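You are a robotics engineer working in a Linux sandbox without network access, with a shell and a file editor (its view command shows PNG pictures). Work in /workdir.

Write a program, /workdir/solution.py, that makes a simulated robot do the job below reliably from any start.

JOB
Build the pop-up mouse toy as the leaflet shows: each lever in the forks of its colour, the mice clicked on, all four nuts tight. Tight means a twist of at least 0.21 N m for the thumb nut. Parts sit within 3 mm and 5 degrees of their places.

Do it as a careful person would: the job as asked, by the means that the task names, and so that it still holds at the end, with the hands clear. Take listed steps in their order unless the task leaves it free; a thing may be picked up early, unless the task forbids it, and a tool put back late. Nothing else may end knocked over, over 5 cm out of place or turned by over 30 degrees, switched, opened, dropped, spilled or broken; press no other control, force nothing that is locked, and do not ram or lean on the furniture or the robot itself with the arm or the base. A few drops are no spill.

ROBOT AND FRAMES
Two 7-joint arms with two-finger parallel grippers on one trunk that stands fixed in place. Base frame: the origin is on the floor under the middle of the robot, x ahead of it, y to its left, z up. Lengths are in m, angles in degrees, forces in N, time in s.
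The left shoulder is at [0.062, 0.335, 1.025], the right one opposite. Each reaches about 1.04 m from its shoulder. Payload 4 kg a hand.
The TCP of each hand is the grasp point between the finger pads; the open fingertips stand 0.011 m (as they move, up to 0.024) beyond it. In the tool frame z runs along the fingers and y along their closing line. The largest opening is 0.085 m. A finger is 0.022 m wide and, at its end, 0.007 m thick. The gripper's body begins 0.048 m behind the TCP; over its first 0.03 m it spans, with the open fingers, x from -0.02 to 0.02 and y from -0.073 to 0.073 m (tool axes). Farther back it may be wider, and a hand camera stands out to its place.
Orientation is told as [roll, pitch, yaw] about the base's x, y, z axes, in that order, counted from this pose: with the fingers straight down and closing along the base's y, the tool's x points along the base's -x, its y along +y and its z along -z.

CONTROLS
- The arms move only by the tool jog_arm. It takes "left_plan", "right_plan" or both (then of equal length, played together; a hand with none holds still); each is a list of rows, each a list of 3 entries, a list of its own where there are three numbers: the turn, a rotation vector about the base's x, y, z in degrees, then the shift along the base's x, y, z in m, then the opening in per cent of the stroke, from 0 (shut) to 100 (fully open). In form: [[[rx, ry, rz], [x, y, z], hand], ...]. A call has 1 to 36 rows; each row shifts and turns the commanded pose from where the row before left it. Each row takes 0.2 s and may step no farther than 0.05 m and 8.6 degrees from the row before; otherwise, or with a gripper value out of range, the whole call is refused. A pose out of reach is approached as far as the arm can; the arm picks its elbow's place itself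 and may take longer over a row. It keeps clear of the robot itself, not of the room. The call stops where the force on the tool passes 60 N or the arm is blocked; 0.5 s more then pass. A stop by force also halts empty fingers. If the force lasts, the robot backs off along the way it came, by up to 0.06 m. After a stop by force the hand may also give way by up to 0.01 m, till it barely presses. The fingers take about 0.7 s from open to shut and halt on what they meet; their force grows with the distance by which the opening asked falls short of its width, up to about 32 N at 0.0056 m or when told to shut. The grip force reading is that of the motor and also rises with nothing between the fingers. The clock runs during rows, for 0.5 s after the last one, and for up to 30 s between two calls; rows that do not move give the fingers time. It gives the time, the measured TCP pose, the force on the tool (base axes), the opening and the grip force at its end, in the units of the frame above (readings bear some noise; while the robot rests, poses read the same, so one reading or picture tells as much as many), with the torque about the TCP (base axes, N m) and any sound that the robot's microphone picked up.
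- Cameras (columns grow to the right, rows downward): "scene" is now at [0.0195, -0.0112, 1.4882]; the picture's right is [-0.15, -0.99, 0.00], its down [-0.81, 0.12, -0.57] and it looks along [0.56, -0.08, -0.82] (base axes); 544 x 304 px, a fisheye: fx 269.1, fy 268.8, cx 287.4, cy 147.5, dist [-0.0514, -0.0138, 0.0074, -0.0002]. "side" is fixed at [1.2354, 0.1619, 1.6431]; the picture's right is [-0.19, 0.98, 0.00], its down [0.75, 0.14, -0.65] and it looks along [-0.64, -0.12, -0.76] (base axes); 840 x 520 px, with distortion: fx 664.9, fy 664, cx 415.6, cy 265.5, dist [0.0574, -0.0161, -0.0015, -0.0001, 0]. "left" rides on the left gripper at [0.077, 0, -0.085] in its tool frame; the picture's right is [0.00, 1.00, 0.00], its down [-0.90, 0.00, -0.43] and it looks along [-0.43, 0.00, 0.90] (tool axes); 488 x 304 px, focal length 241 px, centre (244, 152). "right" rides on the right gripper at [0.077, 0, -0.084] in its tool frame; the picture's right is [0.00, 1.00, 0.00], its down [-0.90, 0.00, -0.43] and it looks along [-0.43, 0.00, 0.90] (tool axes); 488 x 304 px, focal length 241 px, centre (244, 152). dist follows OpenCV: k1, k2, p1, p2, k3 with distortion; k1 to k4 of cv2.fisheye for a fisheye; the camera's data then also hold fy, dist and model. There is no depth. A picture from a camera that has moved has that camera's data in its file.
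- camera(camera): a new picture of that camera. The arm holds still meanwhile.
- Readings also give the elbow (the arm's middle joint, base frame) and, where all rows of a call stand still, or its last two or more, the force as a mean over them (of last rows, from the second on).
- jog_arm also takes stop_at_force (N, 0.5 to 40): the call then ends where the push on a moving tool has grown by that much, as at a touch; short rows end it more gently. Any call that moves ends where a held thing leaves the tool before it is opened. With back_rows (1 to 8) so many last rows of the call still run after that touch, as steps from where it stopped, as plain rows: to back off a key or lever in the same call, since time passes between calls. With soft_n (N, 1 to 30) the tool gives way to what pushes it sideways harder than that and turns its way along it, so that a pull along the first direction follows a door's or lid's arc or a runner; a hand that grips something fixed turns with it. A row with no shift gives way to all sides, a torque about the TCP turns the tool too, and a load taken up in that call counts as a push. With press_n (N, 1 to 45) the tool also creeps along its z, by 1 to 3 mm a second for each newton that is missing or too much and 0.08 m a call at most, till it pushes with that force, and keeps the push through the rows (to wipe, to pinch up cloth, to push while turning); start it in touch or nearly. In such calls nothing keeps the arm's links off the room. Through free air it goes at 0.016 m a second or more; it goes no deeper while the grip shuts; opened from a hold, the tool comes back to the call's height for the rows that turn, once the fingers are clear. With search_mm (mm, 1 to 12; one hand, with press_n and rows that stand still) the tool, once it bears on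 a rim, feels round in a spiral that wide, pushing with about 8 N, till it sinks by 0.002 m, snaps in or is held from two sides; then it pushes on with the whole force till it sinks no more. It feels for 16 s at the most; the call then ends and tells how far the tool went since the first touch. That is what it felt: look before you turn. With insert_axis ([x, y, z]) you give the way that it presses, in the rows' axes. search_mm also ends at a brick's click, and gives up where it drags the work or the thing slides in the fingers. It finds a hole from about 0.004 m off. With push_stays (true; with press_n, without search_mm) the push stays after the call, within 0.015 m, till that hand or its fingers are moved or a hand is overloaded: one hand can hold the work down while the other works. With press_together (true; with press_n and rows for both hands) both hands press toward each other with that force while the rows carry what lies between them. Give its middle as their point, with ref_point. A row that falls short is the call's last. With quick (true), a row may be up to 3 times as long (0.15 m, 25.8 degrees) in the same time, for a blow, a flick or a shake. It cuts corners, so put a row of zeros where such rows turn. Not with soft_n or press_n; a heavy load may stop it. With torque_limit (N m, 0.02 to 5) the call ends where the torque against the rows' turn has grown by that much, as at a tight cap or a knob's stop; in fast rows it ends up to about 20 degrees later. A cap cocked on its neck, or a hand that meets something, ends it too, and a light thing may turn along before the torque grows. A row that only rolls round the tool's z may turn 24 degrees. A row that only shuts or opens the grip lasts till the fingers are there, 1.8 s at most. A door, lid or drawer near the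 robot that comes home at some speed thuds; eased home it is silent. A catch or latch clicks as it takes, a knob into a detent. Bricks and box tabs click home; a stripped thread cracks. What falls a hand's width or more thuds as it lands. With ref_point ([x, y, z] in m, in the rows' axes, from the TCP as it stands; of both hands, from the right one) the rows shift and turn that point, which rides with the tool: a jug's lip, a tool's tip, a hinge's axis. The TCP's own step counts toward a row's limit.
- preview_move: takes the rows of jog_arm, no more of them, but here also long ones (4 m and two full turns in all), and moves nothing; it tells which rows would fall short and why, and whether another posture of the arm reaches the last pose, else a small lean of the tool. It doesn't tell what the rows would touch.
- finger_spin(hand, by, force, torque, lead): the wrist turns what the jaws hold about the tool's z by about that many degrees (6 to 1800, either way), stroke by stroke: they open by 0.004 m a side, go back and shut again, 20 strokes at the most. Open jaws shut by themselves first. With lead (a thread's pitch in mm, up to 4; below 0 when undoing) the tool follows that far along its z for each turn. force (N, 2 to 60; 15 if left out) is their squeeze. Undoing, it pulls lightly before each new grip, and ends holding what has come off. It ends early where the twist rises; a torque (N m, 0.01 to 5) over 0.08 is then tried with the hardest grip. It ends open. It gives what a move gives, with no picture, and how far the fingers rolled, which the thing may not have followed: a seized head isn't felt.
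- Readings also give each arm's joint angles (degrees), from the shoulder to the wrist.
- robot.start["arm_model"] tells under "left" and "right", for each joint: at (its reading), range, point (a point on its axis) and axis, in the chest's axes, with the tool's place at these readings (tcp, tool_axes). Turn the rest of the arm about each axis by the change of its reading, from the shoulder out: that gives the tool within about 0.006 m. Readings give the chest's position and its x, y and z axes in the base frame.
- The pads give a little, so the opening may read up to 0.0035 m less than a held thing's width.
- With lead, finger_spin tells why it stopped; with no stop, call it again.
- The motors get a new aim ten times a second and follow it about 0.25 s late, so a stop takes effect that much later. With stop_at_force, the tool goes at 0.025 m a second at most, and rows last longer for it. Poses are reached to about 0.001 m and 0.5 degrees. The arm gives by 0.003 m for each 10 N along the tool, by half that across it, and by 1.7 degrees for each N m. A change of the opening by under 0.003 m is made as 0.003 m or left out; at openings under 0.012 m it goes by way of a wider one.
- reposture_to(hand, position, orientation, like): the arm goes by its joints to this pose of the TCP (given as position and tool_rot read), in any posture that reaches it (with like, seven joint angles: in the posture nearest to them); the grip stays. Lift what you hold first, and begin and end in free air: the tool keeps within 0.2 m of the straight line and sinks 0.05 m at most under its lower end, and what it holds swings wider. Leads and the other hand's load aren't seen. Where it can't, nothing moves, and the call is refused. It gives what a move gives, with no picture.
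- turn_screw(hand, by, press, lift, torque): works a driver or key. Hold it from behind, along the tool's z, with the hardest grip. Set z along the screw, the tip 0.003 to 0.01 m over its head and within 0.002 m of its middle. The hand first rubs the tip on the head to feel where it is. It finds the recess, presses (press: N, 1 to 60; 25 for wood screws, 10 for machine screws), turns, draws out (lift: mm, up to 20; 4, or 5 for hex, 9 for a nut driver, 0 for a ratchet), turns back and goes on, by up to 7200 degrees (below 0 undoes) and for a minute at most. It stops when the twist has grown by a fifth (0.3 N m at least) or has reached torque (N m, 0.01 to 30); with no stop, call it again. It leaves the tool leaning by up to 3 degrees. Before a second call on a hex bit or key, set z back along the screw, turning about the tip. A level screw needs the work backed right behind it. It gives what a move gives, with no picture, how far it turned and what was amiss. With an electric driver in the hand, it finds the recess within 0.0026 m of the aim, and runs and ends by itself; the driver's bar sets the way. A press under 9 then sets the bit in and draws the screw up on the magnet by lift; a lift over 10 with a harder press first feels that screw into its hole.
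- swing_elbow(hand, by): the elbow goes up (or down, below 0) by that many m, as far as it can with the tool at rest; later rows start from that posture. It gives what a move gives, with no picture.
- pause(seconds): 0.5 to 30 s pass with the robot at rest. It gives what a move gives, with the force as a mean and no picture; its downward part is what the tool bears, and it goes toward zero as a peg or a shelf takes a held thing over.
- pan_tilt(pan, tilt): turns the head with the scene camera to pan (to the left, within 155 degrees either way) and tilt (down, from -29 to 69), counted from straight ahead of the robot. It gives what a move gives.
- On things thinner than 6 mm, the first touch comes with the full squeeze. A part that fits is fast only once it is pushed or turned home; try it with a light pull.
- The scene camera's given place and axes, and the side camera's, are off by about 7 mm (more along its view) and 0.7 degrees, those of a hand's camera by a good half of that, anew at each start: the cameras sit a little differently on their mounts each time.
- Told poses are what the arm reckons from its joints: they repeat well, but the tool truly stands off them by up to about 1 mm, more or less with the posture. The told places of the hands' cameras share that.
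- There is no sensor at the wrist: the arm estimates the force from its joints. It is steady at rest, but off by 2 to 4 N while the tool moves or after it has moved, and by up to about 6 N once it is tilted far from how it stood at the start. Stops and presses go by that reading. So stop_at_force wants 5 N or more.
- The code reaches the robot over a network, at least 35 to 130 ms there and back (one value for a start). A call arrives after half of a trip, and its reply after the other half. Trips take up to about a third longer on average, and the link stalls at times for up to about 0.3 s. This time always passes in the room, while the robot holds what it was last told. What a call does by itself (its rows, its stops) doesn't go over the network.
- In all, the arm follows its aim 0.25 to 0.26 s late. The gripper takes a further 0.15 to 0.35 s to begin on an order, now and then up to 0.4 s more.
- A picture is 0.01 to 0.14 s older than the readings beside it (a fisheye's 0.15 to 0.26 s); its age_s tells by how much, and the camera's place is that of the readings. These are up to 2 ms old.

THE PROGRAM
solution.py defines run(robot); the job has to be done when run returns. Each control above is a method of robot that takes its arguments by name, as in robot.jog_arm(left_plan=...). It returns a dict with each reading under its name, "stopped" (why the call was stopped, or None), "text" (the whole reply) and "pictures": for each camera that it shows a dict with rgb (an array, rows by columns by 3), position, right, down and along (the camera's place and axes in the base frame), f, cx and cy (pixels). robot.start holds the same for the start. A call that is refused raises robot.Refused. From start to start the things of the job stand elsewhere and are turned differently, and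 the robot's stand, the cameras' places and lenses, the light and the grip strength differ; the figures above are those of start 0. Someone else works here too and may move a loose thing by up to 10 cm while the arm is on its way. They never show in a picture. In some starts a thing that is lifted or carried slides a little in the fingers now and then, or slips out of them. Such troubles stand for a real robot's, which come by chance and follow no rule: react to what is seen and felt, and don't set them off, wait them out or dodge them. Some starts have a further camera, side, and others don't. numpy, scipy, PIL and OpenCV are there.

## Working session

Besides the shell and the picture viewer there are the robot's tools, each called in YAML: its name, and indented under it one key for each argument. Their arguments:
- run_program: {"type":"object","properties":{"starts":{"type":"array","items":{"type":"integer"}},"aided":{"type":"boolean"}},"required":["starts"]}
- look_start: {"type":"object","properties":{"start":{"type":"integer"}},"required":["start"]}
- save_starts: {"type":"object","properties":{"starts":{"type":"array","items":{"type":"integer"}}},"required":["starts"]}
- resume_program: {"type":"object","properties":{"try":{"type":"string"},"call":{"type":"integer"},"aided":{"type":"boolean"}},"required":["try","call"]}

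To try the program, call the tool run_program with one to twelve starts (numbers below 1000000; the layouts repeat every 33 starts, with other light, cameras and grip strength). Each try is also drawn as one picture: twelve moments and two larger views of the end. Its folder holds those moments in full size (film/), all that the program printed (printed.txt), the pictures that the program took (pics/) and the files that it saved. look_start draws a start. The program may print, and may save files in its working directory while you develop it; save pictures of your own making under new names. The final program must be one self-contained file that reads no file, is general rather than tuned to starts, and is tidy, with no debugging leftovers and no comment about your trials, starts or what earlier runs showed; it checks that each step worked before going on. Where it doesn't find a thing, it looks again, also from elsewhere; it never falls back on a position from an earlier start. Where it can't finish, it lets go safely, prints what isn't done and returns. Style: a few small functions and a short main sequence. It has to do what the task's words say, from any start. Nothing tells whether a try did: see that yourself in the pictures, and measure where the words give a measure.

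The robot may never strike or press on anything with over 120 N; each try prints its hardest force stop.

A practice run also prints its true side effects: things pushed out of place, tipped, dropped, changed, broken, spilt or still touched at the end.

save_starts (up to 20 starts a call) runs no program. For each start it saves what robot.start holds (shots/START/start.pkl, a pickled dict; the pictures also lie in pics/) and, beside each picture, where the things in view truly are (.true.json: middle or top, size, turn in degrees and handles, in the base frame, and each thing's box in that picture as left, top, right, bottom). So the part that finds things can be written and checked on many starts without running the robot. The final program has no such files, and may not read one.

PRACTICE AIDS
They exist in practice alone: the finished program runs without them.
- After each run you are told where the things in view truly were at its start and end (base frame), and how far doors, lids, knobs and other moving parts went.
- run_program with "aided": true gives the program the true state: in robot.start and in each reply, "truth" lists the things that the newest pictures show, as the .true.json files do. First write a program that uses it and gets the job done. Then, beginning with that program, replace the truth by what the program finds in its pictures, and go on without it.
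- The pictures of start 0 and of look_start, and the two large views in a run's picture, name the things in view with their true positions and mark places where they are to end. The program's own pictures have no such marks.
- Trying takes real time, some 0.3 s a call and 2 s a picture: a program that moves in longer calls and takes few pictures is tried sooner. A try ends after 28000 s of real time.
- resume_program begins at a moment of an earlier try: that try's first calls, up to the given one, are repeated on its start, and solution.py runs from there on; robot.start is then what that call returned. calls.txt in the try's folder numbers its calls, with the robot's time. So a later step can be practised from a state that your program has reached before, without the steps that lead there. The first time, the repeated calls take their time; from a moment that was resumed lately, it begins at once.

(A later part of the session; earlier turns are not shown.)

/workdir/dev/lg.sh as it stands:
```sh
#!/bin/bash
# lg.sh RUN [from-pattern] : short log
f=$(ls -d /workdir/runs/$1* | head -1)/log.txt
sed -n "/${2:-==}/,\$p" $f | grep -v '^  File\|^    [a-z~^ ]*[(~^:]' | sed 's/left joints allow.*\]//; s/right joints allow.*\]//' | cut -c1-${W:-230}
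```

```bash
cd /workdir; cat src/e_arm.py src/d_find.py
```

```text
# ---------------------------------------------------------------- the arms
class Mishap(Exception):
    """A step went wrong; a new try may mend it."""


class Arm:
    UPPER, FORE, WRIST, REACH = 0.421, 0.3145, 0.3095, 0.726
    OVERHEAD = TABLE + 0.11  # nothing but the leaflet stands this high
    GIVE = 0.3 * MM  # sideways, for each newton

    def __init__(self, robot, side):
        self.robot, self.side, self.sign = robot, side, 1 if side == "left" else -1
        self.shoulder = np.array([0.061, 0.332 * self.sign, 1.025])
        self.home = hand((0.40, 0.56 * self.sign, 1.0), 180 + 25 * self.sign)
        self.reading = robot.start
        self.aim, self.opening = self.tool, 85
        self.fix, self.gains = None, None
        self.held, self.hold, self.origin, self.width = None, None, None, 0
        self.clicked = False

    @property
    def tool(self):
        roll, pitch, yaw = self.reading[f"{self.side}_tool_rot"]
        return pose(self.reading[f"{self.side}_position"], z=yaw, y=pitch, x=roll) @ pose(y=180)

    @property
    def gap(self):
        return self.reading[f"{self.side}_finger_gap"] / MM

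    @property
    def flipped(self):
        """Whether the upper arm has passed over the vertical, which leaves the first joint little range."""
        return self.reading[f"{self.side}_joint angles"][1] < 0

    @property
    def force(self):
        return np.array(self.reading[f"{self.side}_wrist_force"])

    def effort(self, T, lift=0.04):
        """How awkward each of these tool poses is; endless if it, or the pose so much higher, is out of reach."""
        x, z = T[..., :3, 0], T[..., :3, 2]
        wrist = T[..., :3, 3] - self.WRIST * z - self.shoulder
        span, raised = norm(wrist, axis=-1), norm(wrist + lift * UP, axis=-1)
        side = unit(np.cross(UP, wrist))
        bend = np.arccos(np.clip((span ** 2 + self.FORE ** 2 - self.UPPER ** 2) / (2 * span * self.FORE), -1, 1))[..., None]
        forearm = np.cos(bend) * unit(wrist) + np.sin(bend) * np.cross(side, unit(wrist))
        hinge = unit(np.cross(forearm, z))
        q5, q6 = angle(hinge, side), angle(forearm, z)
        q7, lean = angle(x, np.cross(z, hinge)), angle(z, -UP)
        twist = np.abs(wrap(heading(self.upright(T)) - heading(wrist)))
        easy = (span > 0.28) & (raised < self.REACH) & (q5 < 95) & (q6 > 12) & (q6 < 105) & (np.maximum(q7, twist) < 160)
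        strain = np.maximum(raised - 0.70, 0) / 0.015 + np.maximum(-self.sign * T[..., 1, 3] - 0.25, 0) / 0.02
        cost = (lean / 22) ** 2 + (q5 / 60) ** 2 + (q7 / 120) ** 4 + strain
        return np.where(easy, cost, np.inf)

    @staticmethod
    def upright(T):
        """The tool's x once the tool is swung to point straight down."""
        x, z = T[..., :3, 0], T[..., :3, 2]
        return x + x[..., 2:] / (1.000001 - z[..., 2:]) * (z - UP)

    def split(self, T):
        """A pose as place, swing from the vertical and twist, the last counted without passing the wrist's stop."""
        swing = unit(np.cross(-UP, T[:3, 2])) * angle(-UP, T[:3, 2])
        bearing = heading(T[:3, 3] - self.WRIST * T[:3, 2] - self.shoulder)
        return np.r_[T[:3, 3], swing, bearing + wrap(heading(self.upright(T)) - bearing)]

    def between(self, A, B):
        a, b = self.split(A), self.split(B)
        count = int(max(norm(b[:3] - a[:3]) / 0.008, norm(b[3:] - a[3:]) / 1.3)) + 2
        return [turned(hand(v[:3], v[6] + 180), v[3:6], v[:3]) for v in np.linspace(a, b, count)[1:]]

    def points(self, T, opening=0):
        """Points on the hand and its load at this pose."""
        points = hand_points(round(opening or self.opening or self.gap))
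        if self.held:
            points = np.vstack([points, moved(inv(self.hold), np.vstack([self.held.shape.corners, self.held.shape.cloud]))])
        return moved(T, points)

    def aloft(self, T):
        """The pose raised clear of the table's things."""
        return self.raised(T, max(self.OVERHEAD - self.points(T)[:, 2].min(), 0))

    def skim(self, way, relief):
        """The poses brought down to the heights that the relief asks for, with gentle slopes."""
        heights = np.array([T[2, 3] + (relief(points) - points[:, 2]).max() for T, points in zip(way, map(self.points, way))])
        return [self.raised(T, (heights - 4 * MM * np.abs(np.arange(len(way)) - k)).max() - T[2, 3]) for k, T in enumerate(way)]

    def raised(self, T, by):
        """The pose so much higher, and drawn in if it is then out of reach."""
        T = shifted(T, UP * by)
        wrist = T[:3, 3] - self.WRIST * T[:3, 2] - self.shoulder
        excess = max(norm(wrist[:2]) - np.sqrt(self.REACH ** 2 - wrist[2] ** 2), 0)
        return shifted(T, -excess * unit(wrist * [1, 1, 0]))

    def call(self, control, **options):
        self.reading = getattr(self.robot, control)(**options)
        self.clicked |= "heard: snap" in self.reading["text"]
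        if self.held:
            self.held.pose = self.tool @ inv(self.hold)
        return self.reading["stopped"]

    def follow(self, legs, step=0.047, rest=0, loaded=False, **options):
        """Runs along chains of poses; gives the reason if the arm stopped on the way."""
        rows, percent = [], round(self.opening / 0.85, 1)
        for leg in legs:
            for T, after in zip(leg, leg[1:] + [None]):
                if after is None or norm((after - self.aim)[:3, 3]) > step or norm(turn_between(self.aim, after)) > 8.2:
                    count = int(max(norm((T - self.aim)[:3, 3]) / step, norm(turn_between(self.aim, T)) / 8.2) - 1e-6) + 1
                    for left in range(count, 0, -1):
                        turn, shift = (turn_between(self.aim, T) / left).round(1), ((T - self.aim)[:3, 3] / left).round(4)
                        self.aim = shifted(turned(self.aim, turn, self.aim[:3, 3]), shift)
                        rows.append([turn.tolist(), shift.tolist(), percent])
        rows += [[[0, 0, 0], [0, 0, 0], percent]] * rest
        stopped = None
        while rows and not stopped:
            stopped = self.call("jog_arm", **{f"{self.side}_plan": rows[:36]}, **options)
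            rows = rows[36:]
        off, turn = (self.tool - self.aim)[:3, 3], turn_between(self.aim, self.tool)
        if stopped:
            self.aim = self.tool
        elif not loaded and not options:
            share = 0.4 if norm(off) < 0.004 and norm(turn) < 2.5 else 1
            self.aim = shifted(turned(self.aim, share * turn, self.aim[:3, 3]), share * off)
        return stopped

    def move(self, T, **options):
        return self.follow([self.between(self.aim, T)], **options)

    def travel(self, T, relief=None):
        """Goes to a pose over the tops of the things; with their relief, lower and slower."""
        start, end = (self.aim, T) if relief else (self.aloft(self.aim), self.aloft(T))
        way = [start] + self.between(start, end)
        way = self.skim(way, relief) if relief else [self.aloft(P) for P in way]
        stopped = self.follow([self.between(self.aim, way[0]), way[1:], self.between(way[-1], T)], 0.03 if relief else 0.047, rest=1)
        if stopped or norm((self.tool - T)[:3, 3]) > 0.005 or norm(turn_between(self.tool, T)) > 3:
            raise Mishap(stopped or f"the {self.side} arm fell short")

    def rise(self, by):
        return self.move(self.raised(self.aim, by), step=0.02, rest=1)

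    def over(self, T):
        return (self.tool - T)[2, 3]

    def press(self, T, force, depth):
        """Presses down in small steps, each set back on the plumb line through T, until a click, this force, or this depth under T."""
        idle = self.force
        for _ in range(40):
            load = self.force - idle
            if self.clicked or load[2] > force or self.over(T) < -depth:
                break
            drift = (self.tool - T)[:3, 3] - self.GIVE * load
            aim = turned(self.aim, 0.7 * turn_between(self.tool, T), self.aim[:3, 3])
            self.move(shifted(aim, np.r_[-0.8 * drift[:2], -2.2 * MM]), loaded=True)
        self.move(self.tool, step=0.008, rest=1, loaded=True)

    def set_opening(self, opening):
        self.opening = min(opening, 85)
        self.follow([], rest=3)

    def straighten(self):
        """Goes home by the joints, elbow up."""
        self.move(self.aloft(self.aim))
        with suppress(self.robot.Refused):
            self.call("reposture_to", hand=self.side, position=self.home[:3, 3].tolist(), orientation=[0, 0, -155 * self.sign],
                      like=[-34 * self.sign, 20, 0, 90, 0, 70, 0])
        self.aim = self.tool
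        with suppress(Mishap):
            self.park()

    def park(self):
        if norm((self.aim - self.home)[:3, 3]) > 0.01:
            self.travel(self.home)

    def picture(self):
        return self.robot.camera(camera=self.side)["pictures"][self.side]

    def view(self, picture, tool):
        return View(picture, camera_frame(picture) @ self.fix, self.gains, tool, round(self.gap))

    def look(self):
        return self.view(self.picture(), self.tool)

    def sweep(self, shift):
        """Views from above of this arm's half of the table."""
        self.opening, pictures, tools = 85, [], []
        for row, x in enumerate((0.74, 0.58, 0.42)):
            for y in (0.1, 0.3, 0.5)[::(-1) ** row]:
                self.travel(hand(shift + (x, y * self.sign, 0.97), 180, 25))
                pictures.append(self.picture())
                tools.append(self.tool)
        self.park()
        if self.fix is None:
            self.fix, self.gains = calibrate(pictures, tools)
        return [self.view(picture, tool) for picture, tool in zip(pictures, tools)]


# ---------------------------------------------------------------- finding
def screens(things, shape, T, views):
    """The things that may hide a part of this shape in the views."""
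    sights = np.vstack([np.linspace(moved(T, shape.middle), view.eye, 20) for view in views])
    return [t for t in things if t.kind not in (RACK, TRAY, LEAFLET) and t.distance(sights).min() < shape.radius + 0.01]


def facing(views, point, count=4):
    """The nearest views that show a point."""
    return sorted((v for v in views if v.sees(point)[0]), key=lambda v: norm(v.eye - point))[:count]


def likeness(shape, T, views, others=(), nudges=np.eye(4)[None]):
    """How well edges and colours bear out a shape at T, for each small nudge of it (0 to 1)."""
    def pixels(points):
        return view.project(np.einsum("nij,pj->npi", nudges[:, :3, :3], points, optimize=True) + nudges[:, None, :3, 3])

    edges, colours = [], {}
    for view in views:
        points, normals = view.outline(shape, T, others)
        every = len(points) // 400 + 1
        g = view.strength(pixels(points[::every]), normals[::every])
        edges.append(g / (g + 7))
        k = shape.faces(moved(inv(T), view.eye))
        k = k[view.bare(moved(T, shape.skin[k]), others)]
        for name in set(shape.colour[k]) & set(COLOURS):
            points = moved(T, shape.skin[k][shape.colour[k] == name])
            colours.setdefault(name, []).append(sample(view.colour(name), pixels(points[::len(points) // 100 + 1])))
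    if not colours:
        return np.zeros(len(nudges))
    colours = [np.hstack(c) for c in colours.values()]
    weights = [c.shape[1] ** 0.5 for c in colours]
    edges = np.hstack(edges)
    sunk = TABLE - 4 * MM - ((nudges @ T)[:, 2, :3] @ shape.corners.T).min(1) - (nudges @ T)[:, 2, 3]
    return 0.6 * edges.sum(1) / (edges.shape[1] + 5) + 0.4 * np.average([c.mean(1) for c in colours], 0, weights) - 10 * sunk.clip(0)


def shake(shape, T, views, spread, others=(), scales=(1, 0.6, 0.3), count=150):
    """The best of many poses around T, and its likeness."""
    dice = np.random.default_rng(0)
    for scale in scales:
        x = dice.normal(size=(count, 6)) * spread * scale
        x[0] = 0
        about = moved(T, shape.middle)
        nudges = np.tile(np.eye(4), (count, 1, 1))
        nudges[:, :3, :3] = Rotation.from_rotvec(x[:, 3:], degrees=True).as_matrix()
        nudges[:, :3, 3] = about + x[:, :3] * MM - nudges[:, :3, :3] @ about
        scores = likeness(shape, T, views, others, nudges)
        T = nudges[scores.argmax()] @ T
    return scores.max(), T


def best(scored, count):
    return [T for _, T in sorted(scored, key=lambda pair: -pair[0])[:count]]


def settle(kind, guesses, views, others=(), play=3.0, lift=None, tilt=None):
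    """The thing that the views show near one of the guessed poses; play, lift (mm) and tilt say how far off it may be."""
    shape, tilt = kind.shape, tilt or kind.tilt
    spread = np.array([play, play, lift or min(tilt + 0.7, 3), tilt, tilt, min(np.degrees(3 * MM / shape.radius), 8)])
    guesses = best([shake(kind.sketch if kind in LEVERS else shape, T, views, spread, others) for T in guesses], 3)
    for count in (3, 1) if kind.twins else ():
        twins = best([shake(shape, T @ twin, views, spread, others, (0.3,), 40) for T in guesses[:count] for twin in kind.twins], count + 1)
        guesses = best([shake(shape, T, views, spread, others, (0.6, 0.3)) for T in twins + guesses[count:]], 4)
    fits = [fit(shape, T, views, 2 * spread, others, (*wide, 2.5, 1.5, 1.5, 1.2)) for T in guesses for wide in ((), (6, 4))]
    return max((Thing(kind, T, likeness(shape, T, views, others)[0]) for T in fits), key=lambda thing: thing.score)


def taken(kind, T, things):
    """Whether one of the things, and more of it than a stud, is in the place of the core of this one."""
    core = moved(T, kind.shape.hulls[0].points.mean(0)) + np.vstack([np.zeros(3), box((-5.3, 5.3), (-5.3, 5.3), [0])])
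    return any((thing.distance(core) < 1.5 * MM).sum() > 1 + (kind is BOARD) for thing in things)


def distinct(found, known):
    things = []
    for thing in sorted(found, key=lambda thing: -thing.score):
        if likely(thing) and not taken(thing.kind, thing.pose, known + things):
            things.append(thing)
    return things


def likely(thing):
    return thing.score > (0.58 if thing.kind is BOARD else 0.48)


def clear(thing):
    return thing.score > (0.52 if thing.kind is MOUSE else 0.62)


class Map:
    """The views laid over each other on level planes. With the known things blanked out, it serves to find what has fallen."""
    LEVEL, LOW, HIGH = 6 * MM, np.array([0.34, -0.7]), np.array([1.02, 0.7])

    def __init__(self, views, suspicion, known=()):
        self.views, self.suspicion, self.fallen, self.layers = views, suspicion, bool(known), {}
        self.free = [view.unexplained(known) for view in views]

    def layer(self, name, level, cell):
        """A colour's share in each cell, or with name 0 to 2 a part of the tensor of the edges."""
        if (name, level, cell) not in self.layers:
            if cell > 2:
                fine = self.layer(name, level, 2)
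                layer = cv2.resize(fine, None, fx=2 / cell, fy=2 / cell, interpolation=cv2.INTER_AREA)
            else:
                total, count = np.zeros((2, *((self.HIGH - self.LOW) / (2 * MM)).astype(int)), np.float32)
                for view, mask in zip(self.views, self.free):
                    to_table = np.array([[0, 2 * MM, self.LOW[0] + MM], [2 * MM, 0, self.LOW[1] + MM], [0, 0, TABLE + level * self.LEVEL]])
                    lens = np.array([[view.f, 0, view.centre[0]], [0, view.f, view.centre[1]], [0, 0, 1]])
                    H = lens @ view.frame[:3, :3].T @ (to_table - np.outer(view.eye, [0, 0, 1]))
                    free, image = (cv2.warpPerspective(a, H, total.shape[::-1], flags=cv2.INTER_LINEAR | cv2.WARP_INVERSE_MAP)
                                   for a in (mask, view.colour(name) if name in COLOURS else view.lines()[name]))
                    total += free * image
                    count += free
                layer = total / (count + 0.3)
            self.layers[name, level, cell] = layer
        return self.layers[name, level, cell]

    @staticmethod
    def marks(shape, T):
        """The traits by which a resting shape shows from above, each a list of (layer, place, weight)."""
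        eye = moved(inv(T), UP * 99)
        k = shape.faces(eye)
        skin, names = moved(T, shape.skin[k]), shape.colour[k]
        traits = {}
        for name in set(names) & set(COLOURS):
            points = skin[names == name][::(names == name).sum() // 25 + 1]
            traits[name] = [(name, p, 1 / len(points)) for p in points]
        k = shape.edges(eye)
        points, along = moved(T, shape.point[k]), unit(shape.along[k] @ T[:3, :3].T)
        flank = (np.abs(along @ T[:3, 1]) < 0.7) * np.sign(shape.point[k, 1] + 1e-9)
        for side in set(flank):
            chosen = np.flatnonzero(flank == side)[::(flank == side).sum() // 18 + 1]
            traits[side] = [(i, p, w / len(chosen)) for p, (x, y, _) in zip(points[chosen], along[chosen])
                           for i, w in enumerate((y * y - 0.3, -2 * x * y, x * x - 0.3))]
        halo = (points + np.multiply.outer((-7 * MM, 7 * MM), np.cross(along, UP))).reshape(-1, 3)
        gap, nearest = cKDTree(skin[:, :2]).query(halo[:, :2])
        for name in set(names) & {"slate", "grey", "yellow", *ROWS}:
            out = halo[(gap > 5 * MM) & (names[nearest] == name)]
            out = out[::len(out) // 16 + 1]
            traits[name] += [(name, p, -0.8 / len(out)) for p in out]
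        return list(traits.values())

    def response(self, trait, cell):
        total = np.zeros_like(self.layer(0, 1, cell))
        for name, p, weight in trait:
            layer = self.layer(name, round((p[2] - TABLE) / self.LEVEL), cell)
            i, j = np.round(p[:2] / (cell * MM)).astype(int)
            rows, columns = (slice(max(-d, 0), max(n - max(d, 0), 0)) for d, n in zip((i, j), total.shape))
            total[rows, columns] += np.float32(weight) * layer[rows.start + i:rows.stop + i, columns.start + j:columns.stop + j]
        return np.log(np.maximum(total, 0) + 0.04)

    def afloat(self, thing, known, slack):
        """Whether a find hangs in mid-air by more than the slack."""
        return self.fallen and thing.cloud[:, 2].min() > TABLE + slack and all(t.distance(thing.cloud[::4]).min() > slack for t in known)

    def hints(self, kind, known):
        """Sets of free poses at which a thing of this kind may be, each with its merit."""
        rests = kind.spills if self.fallen else kind.rests
        cell = 2 if kind.shape.radius < 0.05 else 4 if len(rests) < 1000 else 8
        scores = np.array([np.mean([self.response(t, cell) for t in self.marks(kind.sketch, T)], 0).astype(np.float16) for T in rests])
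        places = np.insert(self.LOW + (np.dstack(np.indices(scores.shape[1:])) + 0.5) * cell * MM, 2, 0, axis=2)
        top = np.exp(scores.max(0) - 5 * self.suspicion(kind, places)).astype(np.float32)
        for _ in range(40):
            i, j = np.unravel_index(top.argmax(), top.shape)
            poses = [shifted(rests[k], places[i, j]) for k in np.argsort(-scores[:, i, j])[:19 if kind in (MOUSE, BOARD) else 8 if self.fallen else 3]]
            if not all(taken(kind, T, known) for T in poses[:1 + 2 * self.fallen]):
                yield top[i, j] * (1 - 0.4 * all(self.afloat(Thing(kind, T), known, 0.015) for T in poses[:3])), poses
            cv2.circle(top, (int(j), int(i)), int(18 / cell), 0, -1)

    def examine(self, kind, guesses, known):
        """The thing near the guesses; a lever scores nothing if one of another colour fits better."""
        views = facing(self.views, moved(guesses[0], kind.shape.middle))
        if not views:
            return Thing(kind, guesses[0])
        play = dict(lift=5, tilt=6) if self.fallen else {}
        thing = settle(kind, guesses, views, screens(known, kind.shape, guesses[0], views), **play)
        thing.score -= self.suspicion(kind, thing.middle) + 0.02 * self.fallen + 0.12 * self.afloat(thing, known, 6 * MM)
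        if kind in LEVERS and kind is not max(LEVERS, key=lambda other: likeness(other.shape, thing.pose, views)[0]):
            thing.score = 0
        return thing

    def find(self, kind, count, known, found):
        """Up to count things of a kind that are not among the known ones; some may have been found already."""
        sure = list(filter(clear, distinct(found, known)))
        if len(sure) < count:
            hints = best(self.hints(kind, known + sure), count - len(sure) + (6 if self.fallen else 3 if count > 1 else 1))
            found = found + [self.examine(kind, guesses, known) for guesses in hints]
        return distinct(found, known)[:count]

    def clutter(self, known):
        """Points over whatever else lies on the table."""
        other = 1 - np.maximum(self.layer("wood", 2, 4), self.layer("teal", 2, 4)) > 0.75
        cells = np.argwhere(cv2.morphologyEx(other.astype(np.uint8), cv2.MORPH_OPEN, np.ones((12, 12))))
        points = np.c_[self.LOW + (cells + 0.5) * 4 * MM, np.full(len(cells), TABLE + 0.03)]
        return points[cKDTree(np.vstack([t.cloud[:, :2] for t in known])).query(points[:, :2])[0] > 0.012]
```

```bash
cd /workdir; cat src/b_parts.py; cat dev/build.sh; ls runs | tail -30
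```

```text
# ---------------------------------------------------------------- the things, in mm
TABLE = 0.750
ROWS = {"red": 69, "green": 23, "blue": -23, "white": -69}
STUDS = list(product((50, -18), (104, -104)))


def base_pieces():
    pieces = [("wood", box((-68.7, 68.7), (-119.7, 119.7), (0, 14))), ("wood", box((16, 28), (-84, 84), (14, 29))),
              ("wood", box((-68, -62), (-84, 84), (14, 22.5)))]
    pieces += [("", lathe([(4, 14), (4, 89), (3, 90)], (u, v, 0), 16)) for u, v in STUDS]
    horn = [(11, 31), (11, 43.2), (6.9, 43.2), (3.4, 38), (3.4, 31)]
    for (colour, row), side in product(ROWS.items(), (-1, 1)):
        faces = (row + 7.2 * side, row + 14 * side)
        pieces.append((colour, box((-54, -32), faces, (14, 31))))
        pieces += [(colour, np.array([mm(-43 + end * u, v, z) for v in faces for u, z in horn])) for end in (-1, 1)]
    return pieces


BAR = ("wood", box((-62, 80), (-6, 6), (-5, 5)))


def lever_shape(colour):
    paw = "dark" if colour == "white" else "white"
    toes = [(paw, spot(2.75, (u, side * v, 9))) for side in (-1, 1) for u, v in ((-46.1, 9.15), (-40.5, 3.45))]
    return Shape(BAR, (colour, box((-62, -32), (-17, 17), (5, 9))),
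                 ("wood", lathe([(3, -13), (3, 13)], sides=12, x=90)), ("wood", lathe([(6, 5), (6, 17)], (65, 0, 0))),
                 ("wood", lathe([(3.5, 17), (3.5, 25), (2.3, 27)], (65, 0, 0), 16)),
                 (paw, spot(5.8, (-51.7, 0, 9))), *toes, pitch=2 * MM)


MOUSE_BODY = ("grey", lathe([(11, 0), (11, 10), (10.4, 14), (8.5, 18), (5.6, 22), (2.3, 25)]))


def mouse_shape():
    pieces = [MOUSE_BODY, ("pink", ball(2.1, (0, 0, 25.4))), ("", spot(5.3, (0, 0, 0), x=180))]
    for side in (-1, 1):
        pieces += [("pink", lathe([(4.4, -0.85), (4.4, 0.85)], (3.7, side * 7.1, 18.2), 12, z=-14 * side, y=90)),
                   ("", ball(1.3, (-6.6, side * 3.6, 18.5)))]
    return Shape(*pieces, pitch=1.2 * MM)


def spacer_shape():
    return Shape(("wood", lathe([(10, -28), (10, 28)])), ("dark", spot(5, (0, 0, 28))),
                 ("dark", spot(5, (0, 0, -28), x=180)))


def board_pieces(*at):
    pieces = [("yellow", box((-48, 48), (-120, 120), (0, 8)))] + [("", spot(4.65, (u - 16, v, 8))) for u, v in STUDS]
    pieces += [("hole", lathe([(17.85, 7.7), (17.85, 8.06)], (0, v, 0), 40)) for v in ROWS.values()]
    return [(colour, points + mm(*at)) for colour, points in pieces]


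def nut_shape(radius, lobes=()):
    lobes = [("slate", lathe([(3.5, -2.3), (3.5, 7.5)], moved(turn, [11.2, 0, 0]), 12)) for turn in lobes]
    head, hub = lathe([(radius, -2.5), (radius, 7.5)], sides=16), lathe([(8.8, -7.5), (8.8, -2.5)], sides=16)
    ends = [piece for r, z, x in ((6.3, 7.5, 0), (8.6, -7.5, 180)) for piece in
            (("brass", spot(r, (0, 0, z), x=x)), ("dark", spot(4.2, (0, 0, z), 0.12, x=x)))]
    return Shape(("slate", head), ("slate", hub), *lobes, *ends, pitch=1.2 * MM)


def tray_shape(*fittings):
    rims = [box((s * 141, s * 145), (-135, 135), (0, 13)) for s in (-1, 1)]
    rims += [box((-145, 145), (s * 131, s * 135), (0, 13)) for s in (-1, 1)]
    return Shape(("teal", box((-142, 142), (-132, 132), (0, 5))), *[("wood", p) for p in (*rims, *fittings)], pitch=4 * MM)


def fingertip(gap):
    """How far the fingertips stand beyond the TCP at this opening (mm)."""
    return np.interp(gap, (0, 25, 40, 60, 85), (24, 24, 22.5, 19, 11))


@lru_cache(None)
def finger_solid(gap):
    g, tip = gap / 2, fingertip(gap)
    pad = np.vstack([box((-7.5, 7.5), (g, g + 7), [tip]), box((-11, 11), (g, g + 7.5), (tip - 38, tip - 4))])
    back = np.vstack([box((-8, 8), (g + 1, g + 13), (tip - 38, tip - 16)), box((-8, 8), [g + 7.5], [tip - 9])])
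    links = np.vstack([box((-20, 20), (g - 4, g + 20), [tip - 39]), box((-20, 20), (min(g, 20), max(g + 32, 62)), (tip - 52, -75))])
    return Solid(*[piece * [1, side, 1] for piece in (pad, back, links) for side in (-1, 1)])


@lru_cache(None)
def hand_solid(gap):
    return Solid(*[hull.points for hull in finger_solid(gap).hulls], box((-31, 31), (-43, 43), (-100, -48)),
                 lathe([(40, -100), (48, -330)], sides=12), box((30, 99), (-15, 15), (-117, -78)),
                 box((-58, -30), (-18, 18), (-126, -79)), box((20, 75), (-48, 48), (-200, -140)))


@lru_cache(None)
def hand_points(gap):
    solid = hand_solid(gap)
    return np.vstack([solid.corners, [point for hull in solid.hulls for point, _ in Shape.face_points(hull, 10 * MM)]])


def hand(at, yaw, lean=0):
    """The tool pointing down; at yaw 180 its camera is on the far side, and a lean lifts the camera."""
    return pose(at, z=yaw, y=180 + lean)


Hold = namedtuple("Hold", "pose width rough")


def grips(width, places, yaws, leans=(0,), depth=4, rise=0.1, rough=0, **side):
    """Holds whose fingertips go so deep past a place in the part (mm). A rough one serves only to move the part on the table."""
    return [Hold(pose(mm(*place), **side) @ hand(mm(0, 0, rise * abs(lean)), yaw, lean) @ pose(mm(0, 0, depth - fingertip(width))), width, rough)
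            for place, yaw, lean in product(places, yaws, leans)]


def crosswise(width, places):
    """Holds from above on a round part that lies on its side."""
    return [hold for roll in range(-21, 22, 7)
            for hold in grips(width, places, (0, 180), LEANS, 7 - abs(roll) / 5, rise=0.07, rough=1 + abs(roll) / 5, z=roll, y=-90)]


def endwise(width, place, yaws=(90, 270), pitch=90):
    """Holds from above that only take a lying part out of a narrow place."""
    return grips(width, [place], yaws, range(-48, 49, 16), depth=5, rough=4, y=-pitch)


def circle(step, end=360, start=0, **turns):
    return [pose(z=a, **turns) for a in np.arange(start, end, step)]


class Kind:
    """A sort of thing: its look and the room it takes, how it rests as a rule and after a fall, look-alike poses, and its holds."""

    def __init__(self, name, shape, rests, tumbles=(), twins=(), lift=0.0, tilt=0.2, sketch=None, body=None, room=None, holds=()):
        self.name, self.shape, self.tilt = name, shape, tilt
        self.sketch, self.body, self.room = sketch or shape, body or shape, room or shape  # to search by, to rest on, to keep off
        self.twins, self.holds, self.tools = twins, holds, np.array([hold.pose for hold in holds])
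        self.rests = [self.resting(T, (0, 0, TABLE + lift * MM)) for T in rests]
        spills = (self.resting(T, (0, 0, TABLE + z * MM)) for T in (*rests, *tumbles) for z in (3, 14, 30, 50, 78) if lift)
        self.spills = [T for T in spills if moved(T, shape.corners)[:, 2].max() < TABLE + 0.14]

    def resting(self, T, place):
        """The pose with the attitude of T in which the thing rests on this place."""
        return shifted(T, place - np.r_[moved(T, self.shape.middle)[:2], moved(T, self.body.corners)[:, 2].min()])


LEANS, STEEP, AROUND = range(-40, 41, 10), range(-50, 51, 10), range(0, 360, 15)
BASE = Kind("base", Shape(*base_pieces(), pitch=2.5 * MM), circle(4),
            holds=grips(28, [(-43, 23, 35), (-43, -23, 35)], (0, 180), range(-20, 21, 10), rise=0))
TOY = Kind("base with the board", Shape(*base_pieces(), *board_pieces(16, 0, 70), pitch=2.5 * MM), circle(4))
LEVER_HOLDS = (grips(12, [(u, 0, 1) for u in (30, 40, 50, 58, 65)], (0, 180), LEANS, rise=0.11)
               + grips(12, [(65, 0, 11)], AROUND, LEANS, rough=1)
               + [hold for width, roll in ((10, 90), (12, 180), (10, -90))
                  for hold in grips(width, [(u, 0, 0) for u in (-18, 17, 27, 37, 46)], (0, 180), range(-30, 31, 15), rough=1, x=roll)])
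LEVERS = [Kind(f"{colour} lever", lever_shape(colour), circle(6), circle(6, y=12) + circle(6, y=-12),
               twins=[pose(x=a) for a in range(0, 360, 20)], lift=10, tilt=6, holds=LEVER_HOLDS,
               sketch=Shape(BAR, (colour, box((-62, -32), (-15, 15), (5, 6))))) for colour in ROWS]
STANDING, ON_FLANK, ON_NOSE = [pose()], circle(20, y=97), circle(20, y=127)
LEANING, ON_EDGE, ON_HEAD = circle(45, y=25), [T @ pose(z=22.5) for T in circle(20, y=90)], [pose(x=180)]
MOUSE = Kind("mouse", mouse_shape(), STANDING + ON_FLANK, ON_NOSE, circle(24), lift=2.5, tilt=5,
             sketch=Shape(MOUSE_BODY), body=Shape(MOUSE_BODY),
             holds=grips(22, [(0, 0, 6.5)], np.arange(0, 360, 22.5), STEEP, rise=0.09) + crosswise(22, [(0, 0, 10)])
             + [hold for pitch in (78, 102) for hold in endwise(25, (3, 0, 17), range(15, 360, 30), pitch)])
SPACER = Kind("spacer", spacer_shape(), [pose()] + circle(10, 180, y=90), lift=2.5, tilt=1,
              holds=grips(20, [(0, 0, 10)], range(0, 360, 30), STEEP, rise=0)
              + crosswise(20, [(0, 0, z) for z in (-15, 0, 15)]) + endwise(56, (0, 0, 0), pitch=85))
ASLANT = [T for x, y in product(range(-30, 31, 10), range(-72, 73, 18)) if abs(x) < 15 or abs(y) < 20 for T in circle(9, 180, x=x, y=y)]
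WEBS = [(u, v, 5) for v in (-23, 23, -69, 69) for u in (-31.5, 31.5)]  # between a big hole and a long edge
BOARD_HOLDS = (grips(33, WEBS[:4], (90, 270), depth=7, rough=-2.5) + grips(33, WEBS[:4], (90, 270))
               + [hold for roll in (-12, 0, 12) for hold in grips(33, WEBS, (90, 270), depth=4 + abs(roll) / 3, rough=1 + abs(roll) / 8, y=roll)]
               + [hold for side, v in product((-1, 1), (-69, -46, 0, 46, 69))
                  for hold in grips(8, [(48 * side, v, 4)], (90, 270), (-30, 0, 30), depth=14, rise=0, rough=2, y=96 * side)])
BOARD = Kind("board", Shape(*board_pieces(0, 0, 0), pitch=2.5 * MM), circle(4, 180), ASLANT, [pose(y=a) for a in range(-18, 19, 6)],
             lift=21, tilt=0.5, holds=BOARD_HOLDS)
NUT = Kind("nut", nut_shape(13, circle(45)), STANDING, LEANING + circle(45, y=45) + ON_EDGE + ON_HEAD, circle(11.25, 45),
           lift=2.5, tilt=6, sketch=nut_shape(14),
           holds=grips(29, [(0, 0, 0)], AROUND, LEANS, rise=0.05) + grips(29, [(0, 0, 0)], AROUND, STEEP, rough=1)
           + grips(29, [(0, 0, 0)], AROUND, LEANS, depth=1, rough=2.5) + grips(29, [(0, 0, 0)], AROUND, depth=-2.8, rough=4)
           + grips(29, [(0, 0, 1.5)], (0, 180), STEEP, rough=1, x=180) + endwise(15, (0, 0, 0), pitch=85) + endwise(29, (0, 0, 0), (0, 180)))
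POSTURES = {MOUSE: (STANDING, ON_FLANK, ON_NOSE), NUT: (STANDING, LEANING, ON_EDGE, ON_HEAD)}  # only a close look tells them apart
RACK = Kind("lever tray", tray_shape(*[box((u - 4, u + 4), (-120, 120), (5, 14)) for u in (10, 100)]), circle(3, 31, -30))
PEGS = [lathe([(3, 5), (3, 21)], (-20, v, 0), 8) for v in (-96, -32, 32, 96)]
TRAY = Kind("spacer tray", tray_shape(*PEGS), circle(3, 31, -30),
            room=tray_shape(*PEGS, *[box((35, 115), (v - 4, v + 4), (5, 21)) for v in (-45, 45)]))
LEAFLET = Kind("leaflet", Shape(("white", moved(pose(y=30), box((0, 1), (-214, 214), (1, 9)))), pitch=6 * MM), circle(2, 31, -30),
               room=Shape(("", np.vstack([box((0, 320), (-226, 226), [0]), box([160], (-226, 226), [277])])), pitch=6 * MM))
PARTS = (BOARD, *LEVERS, NUT, SPACER, MOUSE)
STUD_TIP = Shape(("", lathe([(4, 78), (4, 89), (3, 90)])), pitch=0.6 * MM)


class Thing:
    def __init__(self, kind, T, score=0.0):
        self.kind, self.shape, self.pose, self.score = kind, kind.room, T, score
        self.fast = False  # clicked on or screwed tight

    @property
    def middle(self):
        return moved(self.pose, self.shape.middle)

    @property
    def tilt(self):
        return angle(self.pose[:3, 2], UP)

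    @property
    def cloud(self):
        return moved(self.pose, self.shape.cloud)

    def distance(self, points):
        return self.shape.distance(moved(inv(self.pose), np.atleast_2d(points)))


class FingerOutline:
    """Edges of the open fingers that the hand's own camera sees, in the tool frame."""
    LINES = [[9.91, -49.02, 7.09, 9.96, -43.93, 6.92], [7.36, -42.54, 10.19, -5.19, -42.54, 10.22],
             [-11.36, -42.55, 6.45, -11.46, -42.54, -25.34], [11.06, -43.16, 4.17, 11.19, -43.06, -25.89],
             [11.06, -48.11, 5.33, 11.06, -48.35, -24.02], [10.97, -48.32, -27.69, 10.86, -44.66, -27.51],
             [11.61, -49.8, 0.05, 11.86, -55.3, -4.99], [7.56, -54.24, -12.83, 7.03, -54.72, -24.96],
             [25.71, -34.86, -33.13, 25.13, -34.06, -29.96], [13.15, -43.37, -30.69, 13.13, -43.45, -34.27],
             [19.74, -38.04, -30.86, 18.11, -41.43, -31.22], [11.52, -68.22, -34.57, 10.48, -70.75, -33.17]]

    def __init__(self):
        ends = np.reshape(self.LINES, (-1, 2, 3)) * MM
        a, b = np.vstack([ends, ends * [1, -1, 1]]).transpose(1, 0, 2)
        self.point = np.linspace(a, b, 7).reshape(-1, 3)
        self.along = np.tile(unit(b - a), (7, 1))

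    def edges(self, eye):
        return np.arange(len(self.point))


class Seat:
    """Where a part belongs on the base. It meets the seat at the height entry and is in below bite (mm); lean limits the hand."""

    def __init__(self, name, kind, place, entry, bite, lean, turns=360, on=None):
        self.name, self.kind, self.pose, self.entry, self.bite = name, kind, pose(mm(*place)), entry * MM, bite * MM
        self.lean, self.turns, self.on = lean, circle(turns), on
        self.hover = self.entry + (0.026 if kind is NUT else 0.012)  # from where the camera sees part and seat at once


CORNERS = dict(zip(("rear left", "rear right", "front left", "front right"), STUDS))
FORKS = [Seat(kind.name, kind, (-43, v, 34), 14, 8, 31) for kind, v in zip(LEVERS, ROWS.values())]
STEPS = [FORKS,
         [Seat(f"mouse on the {fork.name}", MOUSE, (22, v, 51), 10, 9, 21, on=fork) for fork, v in zip(FORKS, ROWS.values())],
         [Seat(f"{corner} spacer", SPACER, (u, v, 42), 76, 68, 21, 15) for corner, (u, v) in CORNERS.items()],
         [Seat("cheese board", BOARD, (16, 0, 70), 20, 14, 3, 180)],
         [Seat(f"{corner} nut", NUT, (u, v, 85.5), 12, 7.9, 3, 15) for corner, (u, v) in CORNERS.items()]]
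LID = STEPS[3][0]
SEATS = [seat for step in STEPS for seat in step]
#!/bin/bash
# build.sh [final | RUNDIR CALL] [extra.py]
cd /workdir; cat src/[a-z]_*.py > solution.py
if [ "$1" != final ]; then
  cat dev/hooks.py >> solution.py
  if [ -n "$2" ]; then python -c "
import pickle,base64,sys
rec,sts=pickle.load(open('$1/rec.pkl','rb')); lk={e[1]:e for e in rec if e[0]=='look'}
st=(*sts[$2],None) if $2 in sts else (lk[$2][5],None,(lk[$2][2],lk[$2][3],lk[$2][4],lk[$2][6],lk[$2][7]))
print('RESUME=',base64.b64encode(pickle.dumps(st)))" >> solution.py; else echo 'RESUME=None' >> solution.py; fi
  [ -n "$3" ] && cat $3 >> solution.py
fi
python -m py_compile solution.py && wc -l solution.py
021_start141
021_start142
021_start143
021_start144
021_start154
021_start155
022_start143
023_start145
023_start146
023_start147
023_start148
024_start146
025_start149
025_start150
025_start151
025_start153
025_start157
025_start158
026_start159
026_start160
026_start163
026_start164
026_start178
026_start179
027_start154
028_start154
029_start165
029_start166
029_start167
029_start168
```

```bash
cd /workdir/dev; cat sh.sh; cat n1.py; cat r2.py; cat p1.py; cat /tmp/qc.py
```

```text
#!/bin/bash
# sh.sh RUN [from] : log without the plain moves
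W=400 /workdir/dev/lg.sh "$1" "${2:-==}" | sed 's/ q\[[^]]*\]//; s/ M\[[^]]*\]//; s/{.stop_at_force.: \([0-9]*\)}/f\1/; s/jog_ar //; s/; the commanded pose.*//' | grep -v '^    settle' | awk '!/^  #/ || /STOP|heard|REFUSED|finger/ || ENVIRON["A"]' | cut -c1-${W:-200}
# n1.py RUN CALL kind x y z : all candidates of the search for fallen things
from rec import *
import lib
cv2.setNumThreads(1)
r=Run(sys.argv[1]); kind=KINDS[sys.argv[3]]; p=mm(*map(float,sys.argv[4:7]))
for call in map(int,sys.argv[2].split(',')):
    b=restore(r.states[call][0]); V=sweep_views(r,call)
    far=[t for t in b.loose if t.kind is kind and (t.middle[1]<-0.6 or norm(t.middle-p)<.02)]
    b.loose=[t for t in b.loose if t not in far]
    b.clutter=cKDTree(r.states[call][1]); b.losses[kind]=p+mm(30,30,40); M=Map(V,b.far_fetched,b.things); out=[]; t0=time.time()
    for k,g in enumerate(best(M.hints(kind,b.things),7)):
        t=M.examine(kind,g,b.things); out.append(f"{(t.middle*1000).round().astype(int)} {t.score:.2f}"+('*' if norm(t.middle-p)<.012 else ''))
    print(call,round(time.time()-t0),'; '.join(out),flush=True)
from rec import *
cv2.setNumThreads(1)
r=Run(sys.argv[1])
for call in map(int,sys.argv[2:]):
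  t0=time.process_time(); b=Bench(R) if call<50 else restore(r.states[call][0]); V=sweep_views(r,call)
  b.arms[0].sweep=lambda s:V; b.arms[1].sweep=lambda s:[]; b.use=lambda a:0; b.survey()
  print(call,f'{time.process_time()-t0:.0f}s',report(b,alltruth(r,call)),flush=True)
  for p in b.loose:
    if tumbled(p):
        print(six(p.pose),roll_of(p)); t0=time.time(); m=b.plan(p); print(m.arm.side,m.width,six(m.pick),six(m.put),six(m.target),time.time()-t0)
# p1.py RUN CALL kindname: plan for the part nearest to the base, at growing stuck
from rec import *
r=Run(sys.argv[1]); b=restore(r.states[int(sys.argv[2])][0]); p=min((t for t in b.loose if t.kind.name==sys.argv[3]),key=lambda t:norm(t.middle-b.base.middle))
for k in range(5):
    t0=time.time()
    try: m=b.plan(p); print(b.stuck,m.arm.side,m.width,six(m.pick),angle(m.pick[:3,2],-UP),six(m.put),m.final,b.clearance(m.pick,m.width and m.width+6,b.obstacles(p)),time.time()-t0); break
    except Mishap as e: print(e,time.time()-t0)
m=b.plan(b.base,[b.base.pose],direct=True); print('base',m.arm.side,six(inv(b.base.pose)@m.pick),b.clearance(m.pick,34,b.obstacles(b.base)))
MEASURE = False
_screw, _inspect = screw_home, inspect
def screw_home(bench, arm, seat, T):
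    if MEASURE and seat is STEPS[4][0]:
        _screw(bench, arm, seat, T)
        arm.move(shifted(arm.aim, -UP * 0.035), step=0.01, rest=2); arm.set_opening(0); _log('MEASURE'); arm.follow([], rest=3, loaded=True)
        for k in range(10): arm.move(turned(arm.aim, -UP * 1.0, arm.aim[:3, 3]), rest=3, loaded=True)
        arm.move(arm.tool, rest=3, loaded=True); arm.set_opening(41); arm.rise(0.035); _log('MEASURED'); return
    _log('- quick spin'); part = arm.held
    arm.call("finger_spin", hand=arm.side, by=360, lead=1.25); arm.aim = arm.tool; part.fast, arm.held = True, None
    arm.set_opening(arm.width + 12); arm.rise(0.035)
def inspect(bench, arm, part, seat):
    return _inspect(bench, arm, part, seat) or (seat.kind is NUT and seat_of(bench, part) is seat)
_P = dict(board=0.3, nut=0.4); _PD = 0.22; _CH = dict(arm=None, rng=None, n=Counter())
_carry = carry
def carry(bench, arm, T):
    if _CH['rng'] is None: _CH['rng'] = np.random.default_rng(int(arm.robot.start['pictures']['left']['rgb'].sum()) + _N['call'])
    name = arm.held.kind.name; key = len(_B[0].seated)
    if _CH['rng'].random() < _P.get(name, _PD) and _CH['n'][key] < 3:
        _CH['n'][key] += 1; call = arm.call
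        def cut(control, **o):
            del arm.call
            k = f'{arm.side}_plan'; rows = o[k]; n = int(_CH['rng'].integers(0, max(len(rows) - 2, 1)))
            call(control, **{k: [[r, s, g if i < n else round((arm.width + 5) / .85, 1)] for i, (r, s, g) in enumerate(rows[:n + 5])]})
            _log(f'CHAOS {name} row {n}/{len(rows)}')
            call(control, **{k: [[[0, 0, 0], [0, 0, 0], 0]] * 3})
            return 'chaos: the held thing left the tool'
        arm.call = cut
    _carry(bench, arm, T)
```

```bash
cd /workdir/dev; W=200 ./sh.sh 029_start168 | tail -70
```

```text
- clear_hands
== survey
survey 34s leaflet 0.55 [807.6 45.4 752.6 -0.2 0.4 -9.2]; lever tray 0.84 [561.8 264.2 749.4 -0.0 -0.4 -0.0]; spacer tray 0.79 [559.9 -343.3 749.3 -0.3 -0.0 0.2]; base 0.00 [598.4 -47.5 750.5 -0.2 0.4
== make_room (state at call 1781, t3627)
== front right nut (state at call 1781, t3627)
!! build: Mishap no nut is to be seen
- clear_hands
== survey
survey 38s leaflet 0.58 [810.1 59.9 754.5 0.3 0.3 -9.1]; lever tray 0.84 [562.0 264.2 749.5 -0.1 -0.3 0.0]; spacer tray 0.78 [560.0 -343.4 748.8 -0.5 0.1 0.2]; base 0.00 [596.4 -47.0 750.2 -0.2 0.5 -0
== make_room (state at call 1825, t3721)
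== front right nut (state at call 1825, t3721)
!! build: Mishap no nut is to be seen
- clear_hands
== survey
survey 36s leaflet 0.54 [796.6 -14.6 751.5 -0.9 0.3 -9.7]; lever tray 0.83 [561.7 264.0 749.2 -0.1 -0.3 -0.0]; spacer tray 0.80 [559.6 -343.3 748.5 -0.5 0.0 0.2]; base 0.00 [599.1 -47.2 750.8 -0.2 -1.
== make_room (state at call 1869, t3814)
- draw_base
plan 0.1s base left w28 pick [548.3 -23.9 803.2 179.7 -21.2 0.0] lean 21 put [548.3 -23.9 803.2 179.7 -21.2 0.0] lean 21 final True
see_base [597.9 -47.4 750.7 -0.0 0.1 -0.1] d[-1.2 -0.2 -0.1][0.2 1.3 -0.0] err[1.0 -0.3 0.7] yaw-0.1 tilt 0.1/0
- grip
  #1874 t3854 l 12 f7 p[547.3 -25.5 844.0] r[0.1 20.1 -179.9] F[-2.8 0.2 0.3] g30.0 STOP row 3 (left hand) touch 
over None [-1.0 -1.2 39.7]
!! grip: Mishap the fingers met something beside the base
!! draw_base: Mishap the fingers met something beside the base
!! make_room: Mishap the fingers met something beside the base
- clear_hands
== survey
survey 34s leaflet 0.56 [802.8 23.5 755.8 -0.7 -0.1 -9.7]; lever tray 0.84 [561.9 264.0 749.2 -0.0 -0.2 0.0]; spacer tray 0.79 [560.0 -343.6 749.0 -0.4 0.0 0.2]; base 0.00 [596.7 -47.4 750.6 0.1 0.6 -
== make_room (state at call 1918, t3918)
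== front right nut (state at call 1918, t3918)
!! build: Mishap no nut is to be seen
- clear_hands
== survey
survey 34s leaflet 0.56 [803.8 32.1 758.4 -1.2 -0.4 -9.5]; lever tray 0.84 [561.8 264.3 749.5 -0.1 -0.4 -0.0]; spacer tray 0.77 [559.8 -343.4 749.4 -0.3 -0.0 0.2]; base 0.00 [598.7 -47.8 751.0 0.2 0.3
== make_room (state at call 1962, t4013)
== front right nut (state at call 1962, t4013)
!! build: Mishap no nut is to be seen
- clear_hands
== survey
survey 37s leaflet 0.60 [802.1 32.8 763.3 -1.4 -0.4 -9.8]; lever tray 0.84 [562.1 264.2 749.5 -0.1 -0.2 0.0]; spacer tray 0.78 [559.9 -343.3 748.7 -0.4 0.2 0.2]; base 0.00 [596.5 -47.4 750.0 0.0 0.6 -
== make_room (state at call 2006, t4105)
== front right nut (state at call 2006, t4105)
!! build: Mishap no nut is to be seen
- clear_hands
== survey
survey 42s leaflet 0.54 [802.9 33.6 767.1 -1.6 -0.7 -9.3]; lever tray 0.83 [561.7 264.0 749.2 -0.1 -0.3 -0.0]; spacer tray 0.80 [559.9 -343.0 748.6 -0.4 0.1 0.2]; base 0.00 [597.9 -47.3 751.3 0.3 0.5 
== make_room (state at call 2050, t4197)
- draw_base
plan 0.2s base left w28 pick [548.4 -70.0 805.1 -179.7 -19.5 -0.7] lean 20 put [548.4 -70.0 805.1 -179.7 -19.5 -0.7] lean 20 final True
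see_base [598.0 -48.5 750.6 -0.2 0.2 -0.1] d[0.1 -1.2 -0.6][-0.4 -0.3 0.4] err[0.2 -1.3 0.6] yaw-0.1 tilt 0.3/0
- grip
  #2055 t4237 l 12 f7 p[548.3 -73.4 846.7] r[0.2 20.6 -179.9] F[-3.4 -0.8 3.6] g31.5 STOP row 3 (left hand) touch 
over None [-0.2 -2.2 42.3]
!! grip: Mishap the fingers met something beside the base
!! draw_base: Mishap the fingers met something beside the base
!! make_room: Mishap the fingers met something beside the base
- clear_hands
== survey
survey 34s leaflet 0.62 [799.3 32.1 769.4 -0.9 -0.5 -9.2]; lever tray 0.84 [562.0 264.1 749.3 -0.1 -0.3 -0.0]; spacer tray 0.80 [559.7 -343.4 749.1 -0.4 0.1 0.2]; base 0.00 [596.5 -47.0 750.1 -0.4 0.5
== make_room (state at call 2099, t4302)
== front right nut (state at call 2099, t4302)
!! build: Mishap no nut is to be seen
- clear_hands
== survey
survey 33s leaflet 0.57 [801.6 40.1 772.0 -0.7 -0.4 -9.1]; lever tray 0.84 [562.0 264.1 749.3 -0.0 -0.4 -0.0]; spacer tray 0.79 [560.0 -343.5 749.2 -0.1 0.0 0.2]; base 0.00 [598.2 -47.3 750.7 -0.6 -0.
== make_room (state at call 2143, t4397)
== front right nut (state at call 2143, t4397)
!! build: Mishap no nut is to be seen
- clear_hands
END t4443 calls 2149 pics 663 cpu 1165
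```

```bash
cd /workdir/dev; W=260 ./sh.sh 029_start168 | awk '/#1397 /,0' | head -90; cat rec.py | head -80
```

```text
from lib import *
import lib
KINDS={k.name:k for k in [BASE,*LEVERS,MOUSE,SPACER,BOARD,NUT,RACK,TRAY,LEAFLET]}
SEAT={s.name:s for s in SEATS}
class R: start=pickle.load(open('/workdir/shots/0/start.pkl','rb'))
def rundir(r): return glob.glob(f'/workdir/runs/{r}')[0] if '_' in r else glob.glob(f'/workdir/runs/{int(r):03d}_*')[0]
def restore(st):
    b=Bench(R)
    for n,T,seat in st['things']:
        t=Thing(KINDS[n],T)
        if t.kind is LEAFLET: b.leaflet.append(t)
        elif t.kind in(RACK,TRAY): b.trays.append(t)
        elif t.kind is BASE: b.base=t
        elif seat: b.seated[SEAT[seat]]=t
        else: b.loose.append(t)
    for a,(fix,gains,aim,opening,_) in zip(b.arms,st['arms']): a.fix,a.gains,a.aim,a.opening=fix,gains,aim,opening
    for t in b.seated.values(): t.fast=t.kind in(MOUSE,NUT)
    b.slide=st['slide']; b.clutter=cKDTree(np.zeros((1,3))); return b
class Run:
    def __init__(s,r):
        s.dir=rundir(r); s.rec,s.states=pickle.load(open(s.dir+'/rec.pkl','rb'))
        s.pics={e[1]:e for e in s.rec if e[0]=='pic'}; s.looks={e[1]:e for e in s.rec if e[0]=='look'}
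    def picture(s,call):
        fs=sorted(glob.glob(f'{s.dir}/pics/*.png'),key=lambda f:int(os.path.basename(f).split('_')[0]))[-len(s.pics):]; f=fs[sorted(s.pics).index(call)]; return dict(s.pics[call][2],rgb=cv2.imread(f)[...,::-1].copy())
    def look(s,call):
        _,_,side,tool,gap,snap,held,hold=s.looks[call]; b=restore(snap); arm=b.arms[side=='right']
        rot=Rotation.from_matrix((tool@pose(y=180))[:3,:3]).as_euler('xyz',degrees=True)
        arm.reading={f'{side}_position':tool[:3,3],f'{side}_tool_rot':rot,f'{side}_finger_gap':gap/1000}
        if held is not None: arm.held,arm.hold=b.things[held],hold
        return b,arm,arm.view(s.picture(call),tool)
    def truth(s,call): return s.pics[call][3] or []
def main():
    # rec.py out run call... : overlays of the things as believed before each look
    r=Run(sys.argv[2]); ims=[]
    for c in map(int,sys.argv[3:]):
        b,arm,v=r.look(c); z=float(os.environ.get('Z',1.3))
        I=cv2.resize(v.rgb[...,::-1].astype(np.uint8),None,fx=z,fy=z,interpolation=cv2.INTER_CUBIC)
        if not os.environ.get('RAW'):
          for t in b.things:
            if t.kind in(RACK,TRAY,LEAFLET): continue
            P,n=v.outline(t.shape,t.pose,b.screens(t,v)); q=v.project(P); way,w=v.nearest_edges(q,n,1.5) if len(q) else (np.zeros(0),np.zeros(0))
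            for p,o in zip((q+.5)*z,(abs(way)<.8)&(w>.3)): cv2.circle(I,(int(p[0]),int(p[1])),0,(0,255,0) if o else (255,0,255),-1)
        cv2.putText(I,str(c),(3,14),0,.5,(0,0,255),1); ims.append(I)
    n=int(os.environ.get('C',2))
    while len(ims)%n and len(ims)>1: ims.append(np.zeros_like(ims[0]))
    cv2.imwrite(sys.argv[1],np.vstack([np.hstack(ims[i:i+n]) for i in range(0,len(ims),n)]))
def sweep_views(r,end):
    """The 18 views of the survey that ended at or before call `end`."""
    calls=[c for c in sorted(r.pics) if c<=end and c not in r.looks][-18:]; V=[]
    vs=[e for e in r.rec if e[0]=='view']
    for c in calls:
        p=r.picture(c); e=[e for e in vs if e[1]>=c and np.allclose(e[7],p['position'])][0]
        V.append(View(p,e[5],e[6],e[3],round(e[4])))
    return V
def offline_survey(r,call,before=None):
    b=restore(r.states[before or call][0]); V=sweep_views(r,call)
    b.arms[0].sweep=lambda s:V; b.arms[1].sweep=lambda s:[]; b.use=lambda a:0
    b.survey(); return b,V
def alltruth(r,call):
    T={}
    for c in [c for c in sorted(r.pics) if c<=call][-18:]:
        for t in r.truth(c): T[t['name'],tuple(t['centre'])]=t
    return list(T.values())
def report(b,tr):
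    o=[]
    for th in b.loose:
        t,d=tmatch(th.kind,th.middle,tr)
        o.append(f"{th.kind.name[:3]} {th.score:.2f}"+('?' if not t else (f" !{d*1000:.0f}mm" if d>.004 else '')+(f" !z{(th.middle[2]-t['centre'][2])*1000:.0f}" if abs(th.middle[2]-t['centre'][2])>.004 else '')+(f" !t{th.tilt:.0f}/{t['tilt']}" if abs(th.tilt-t['tilt'])>6 else f" t{th.tilt:.0f}"*int(th.tilt>10))))
    return '; '.join(o)
if __name__=='__main__': main()
```

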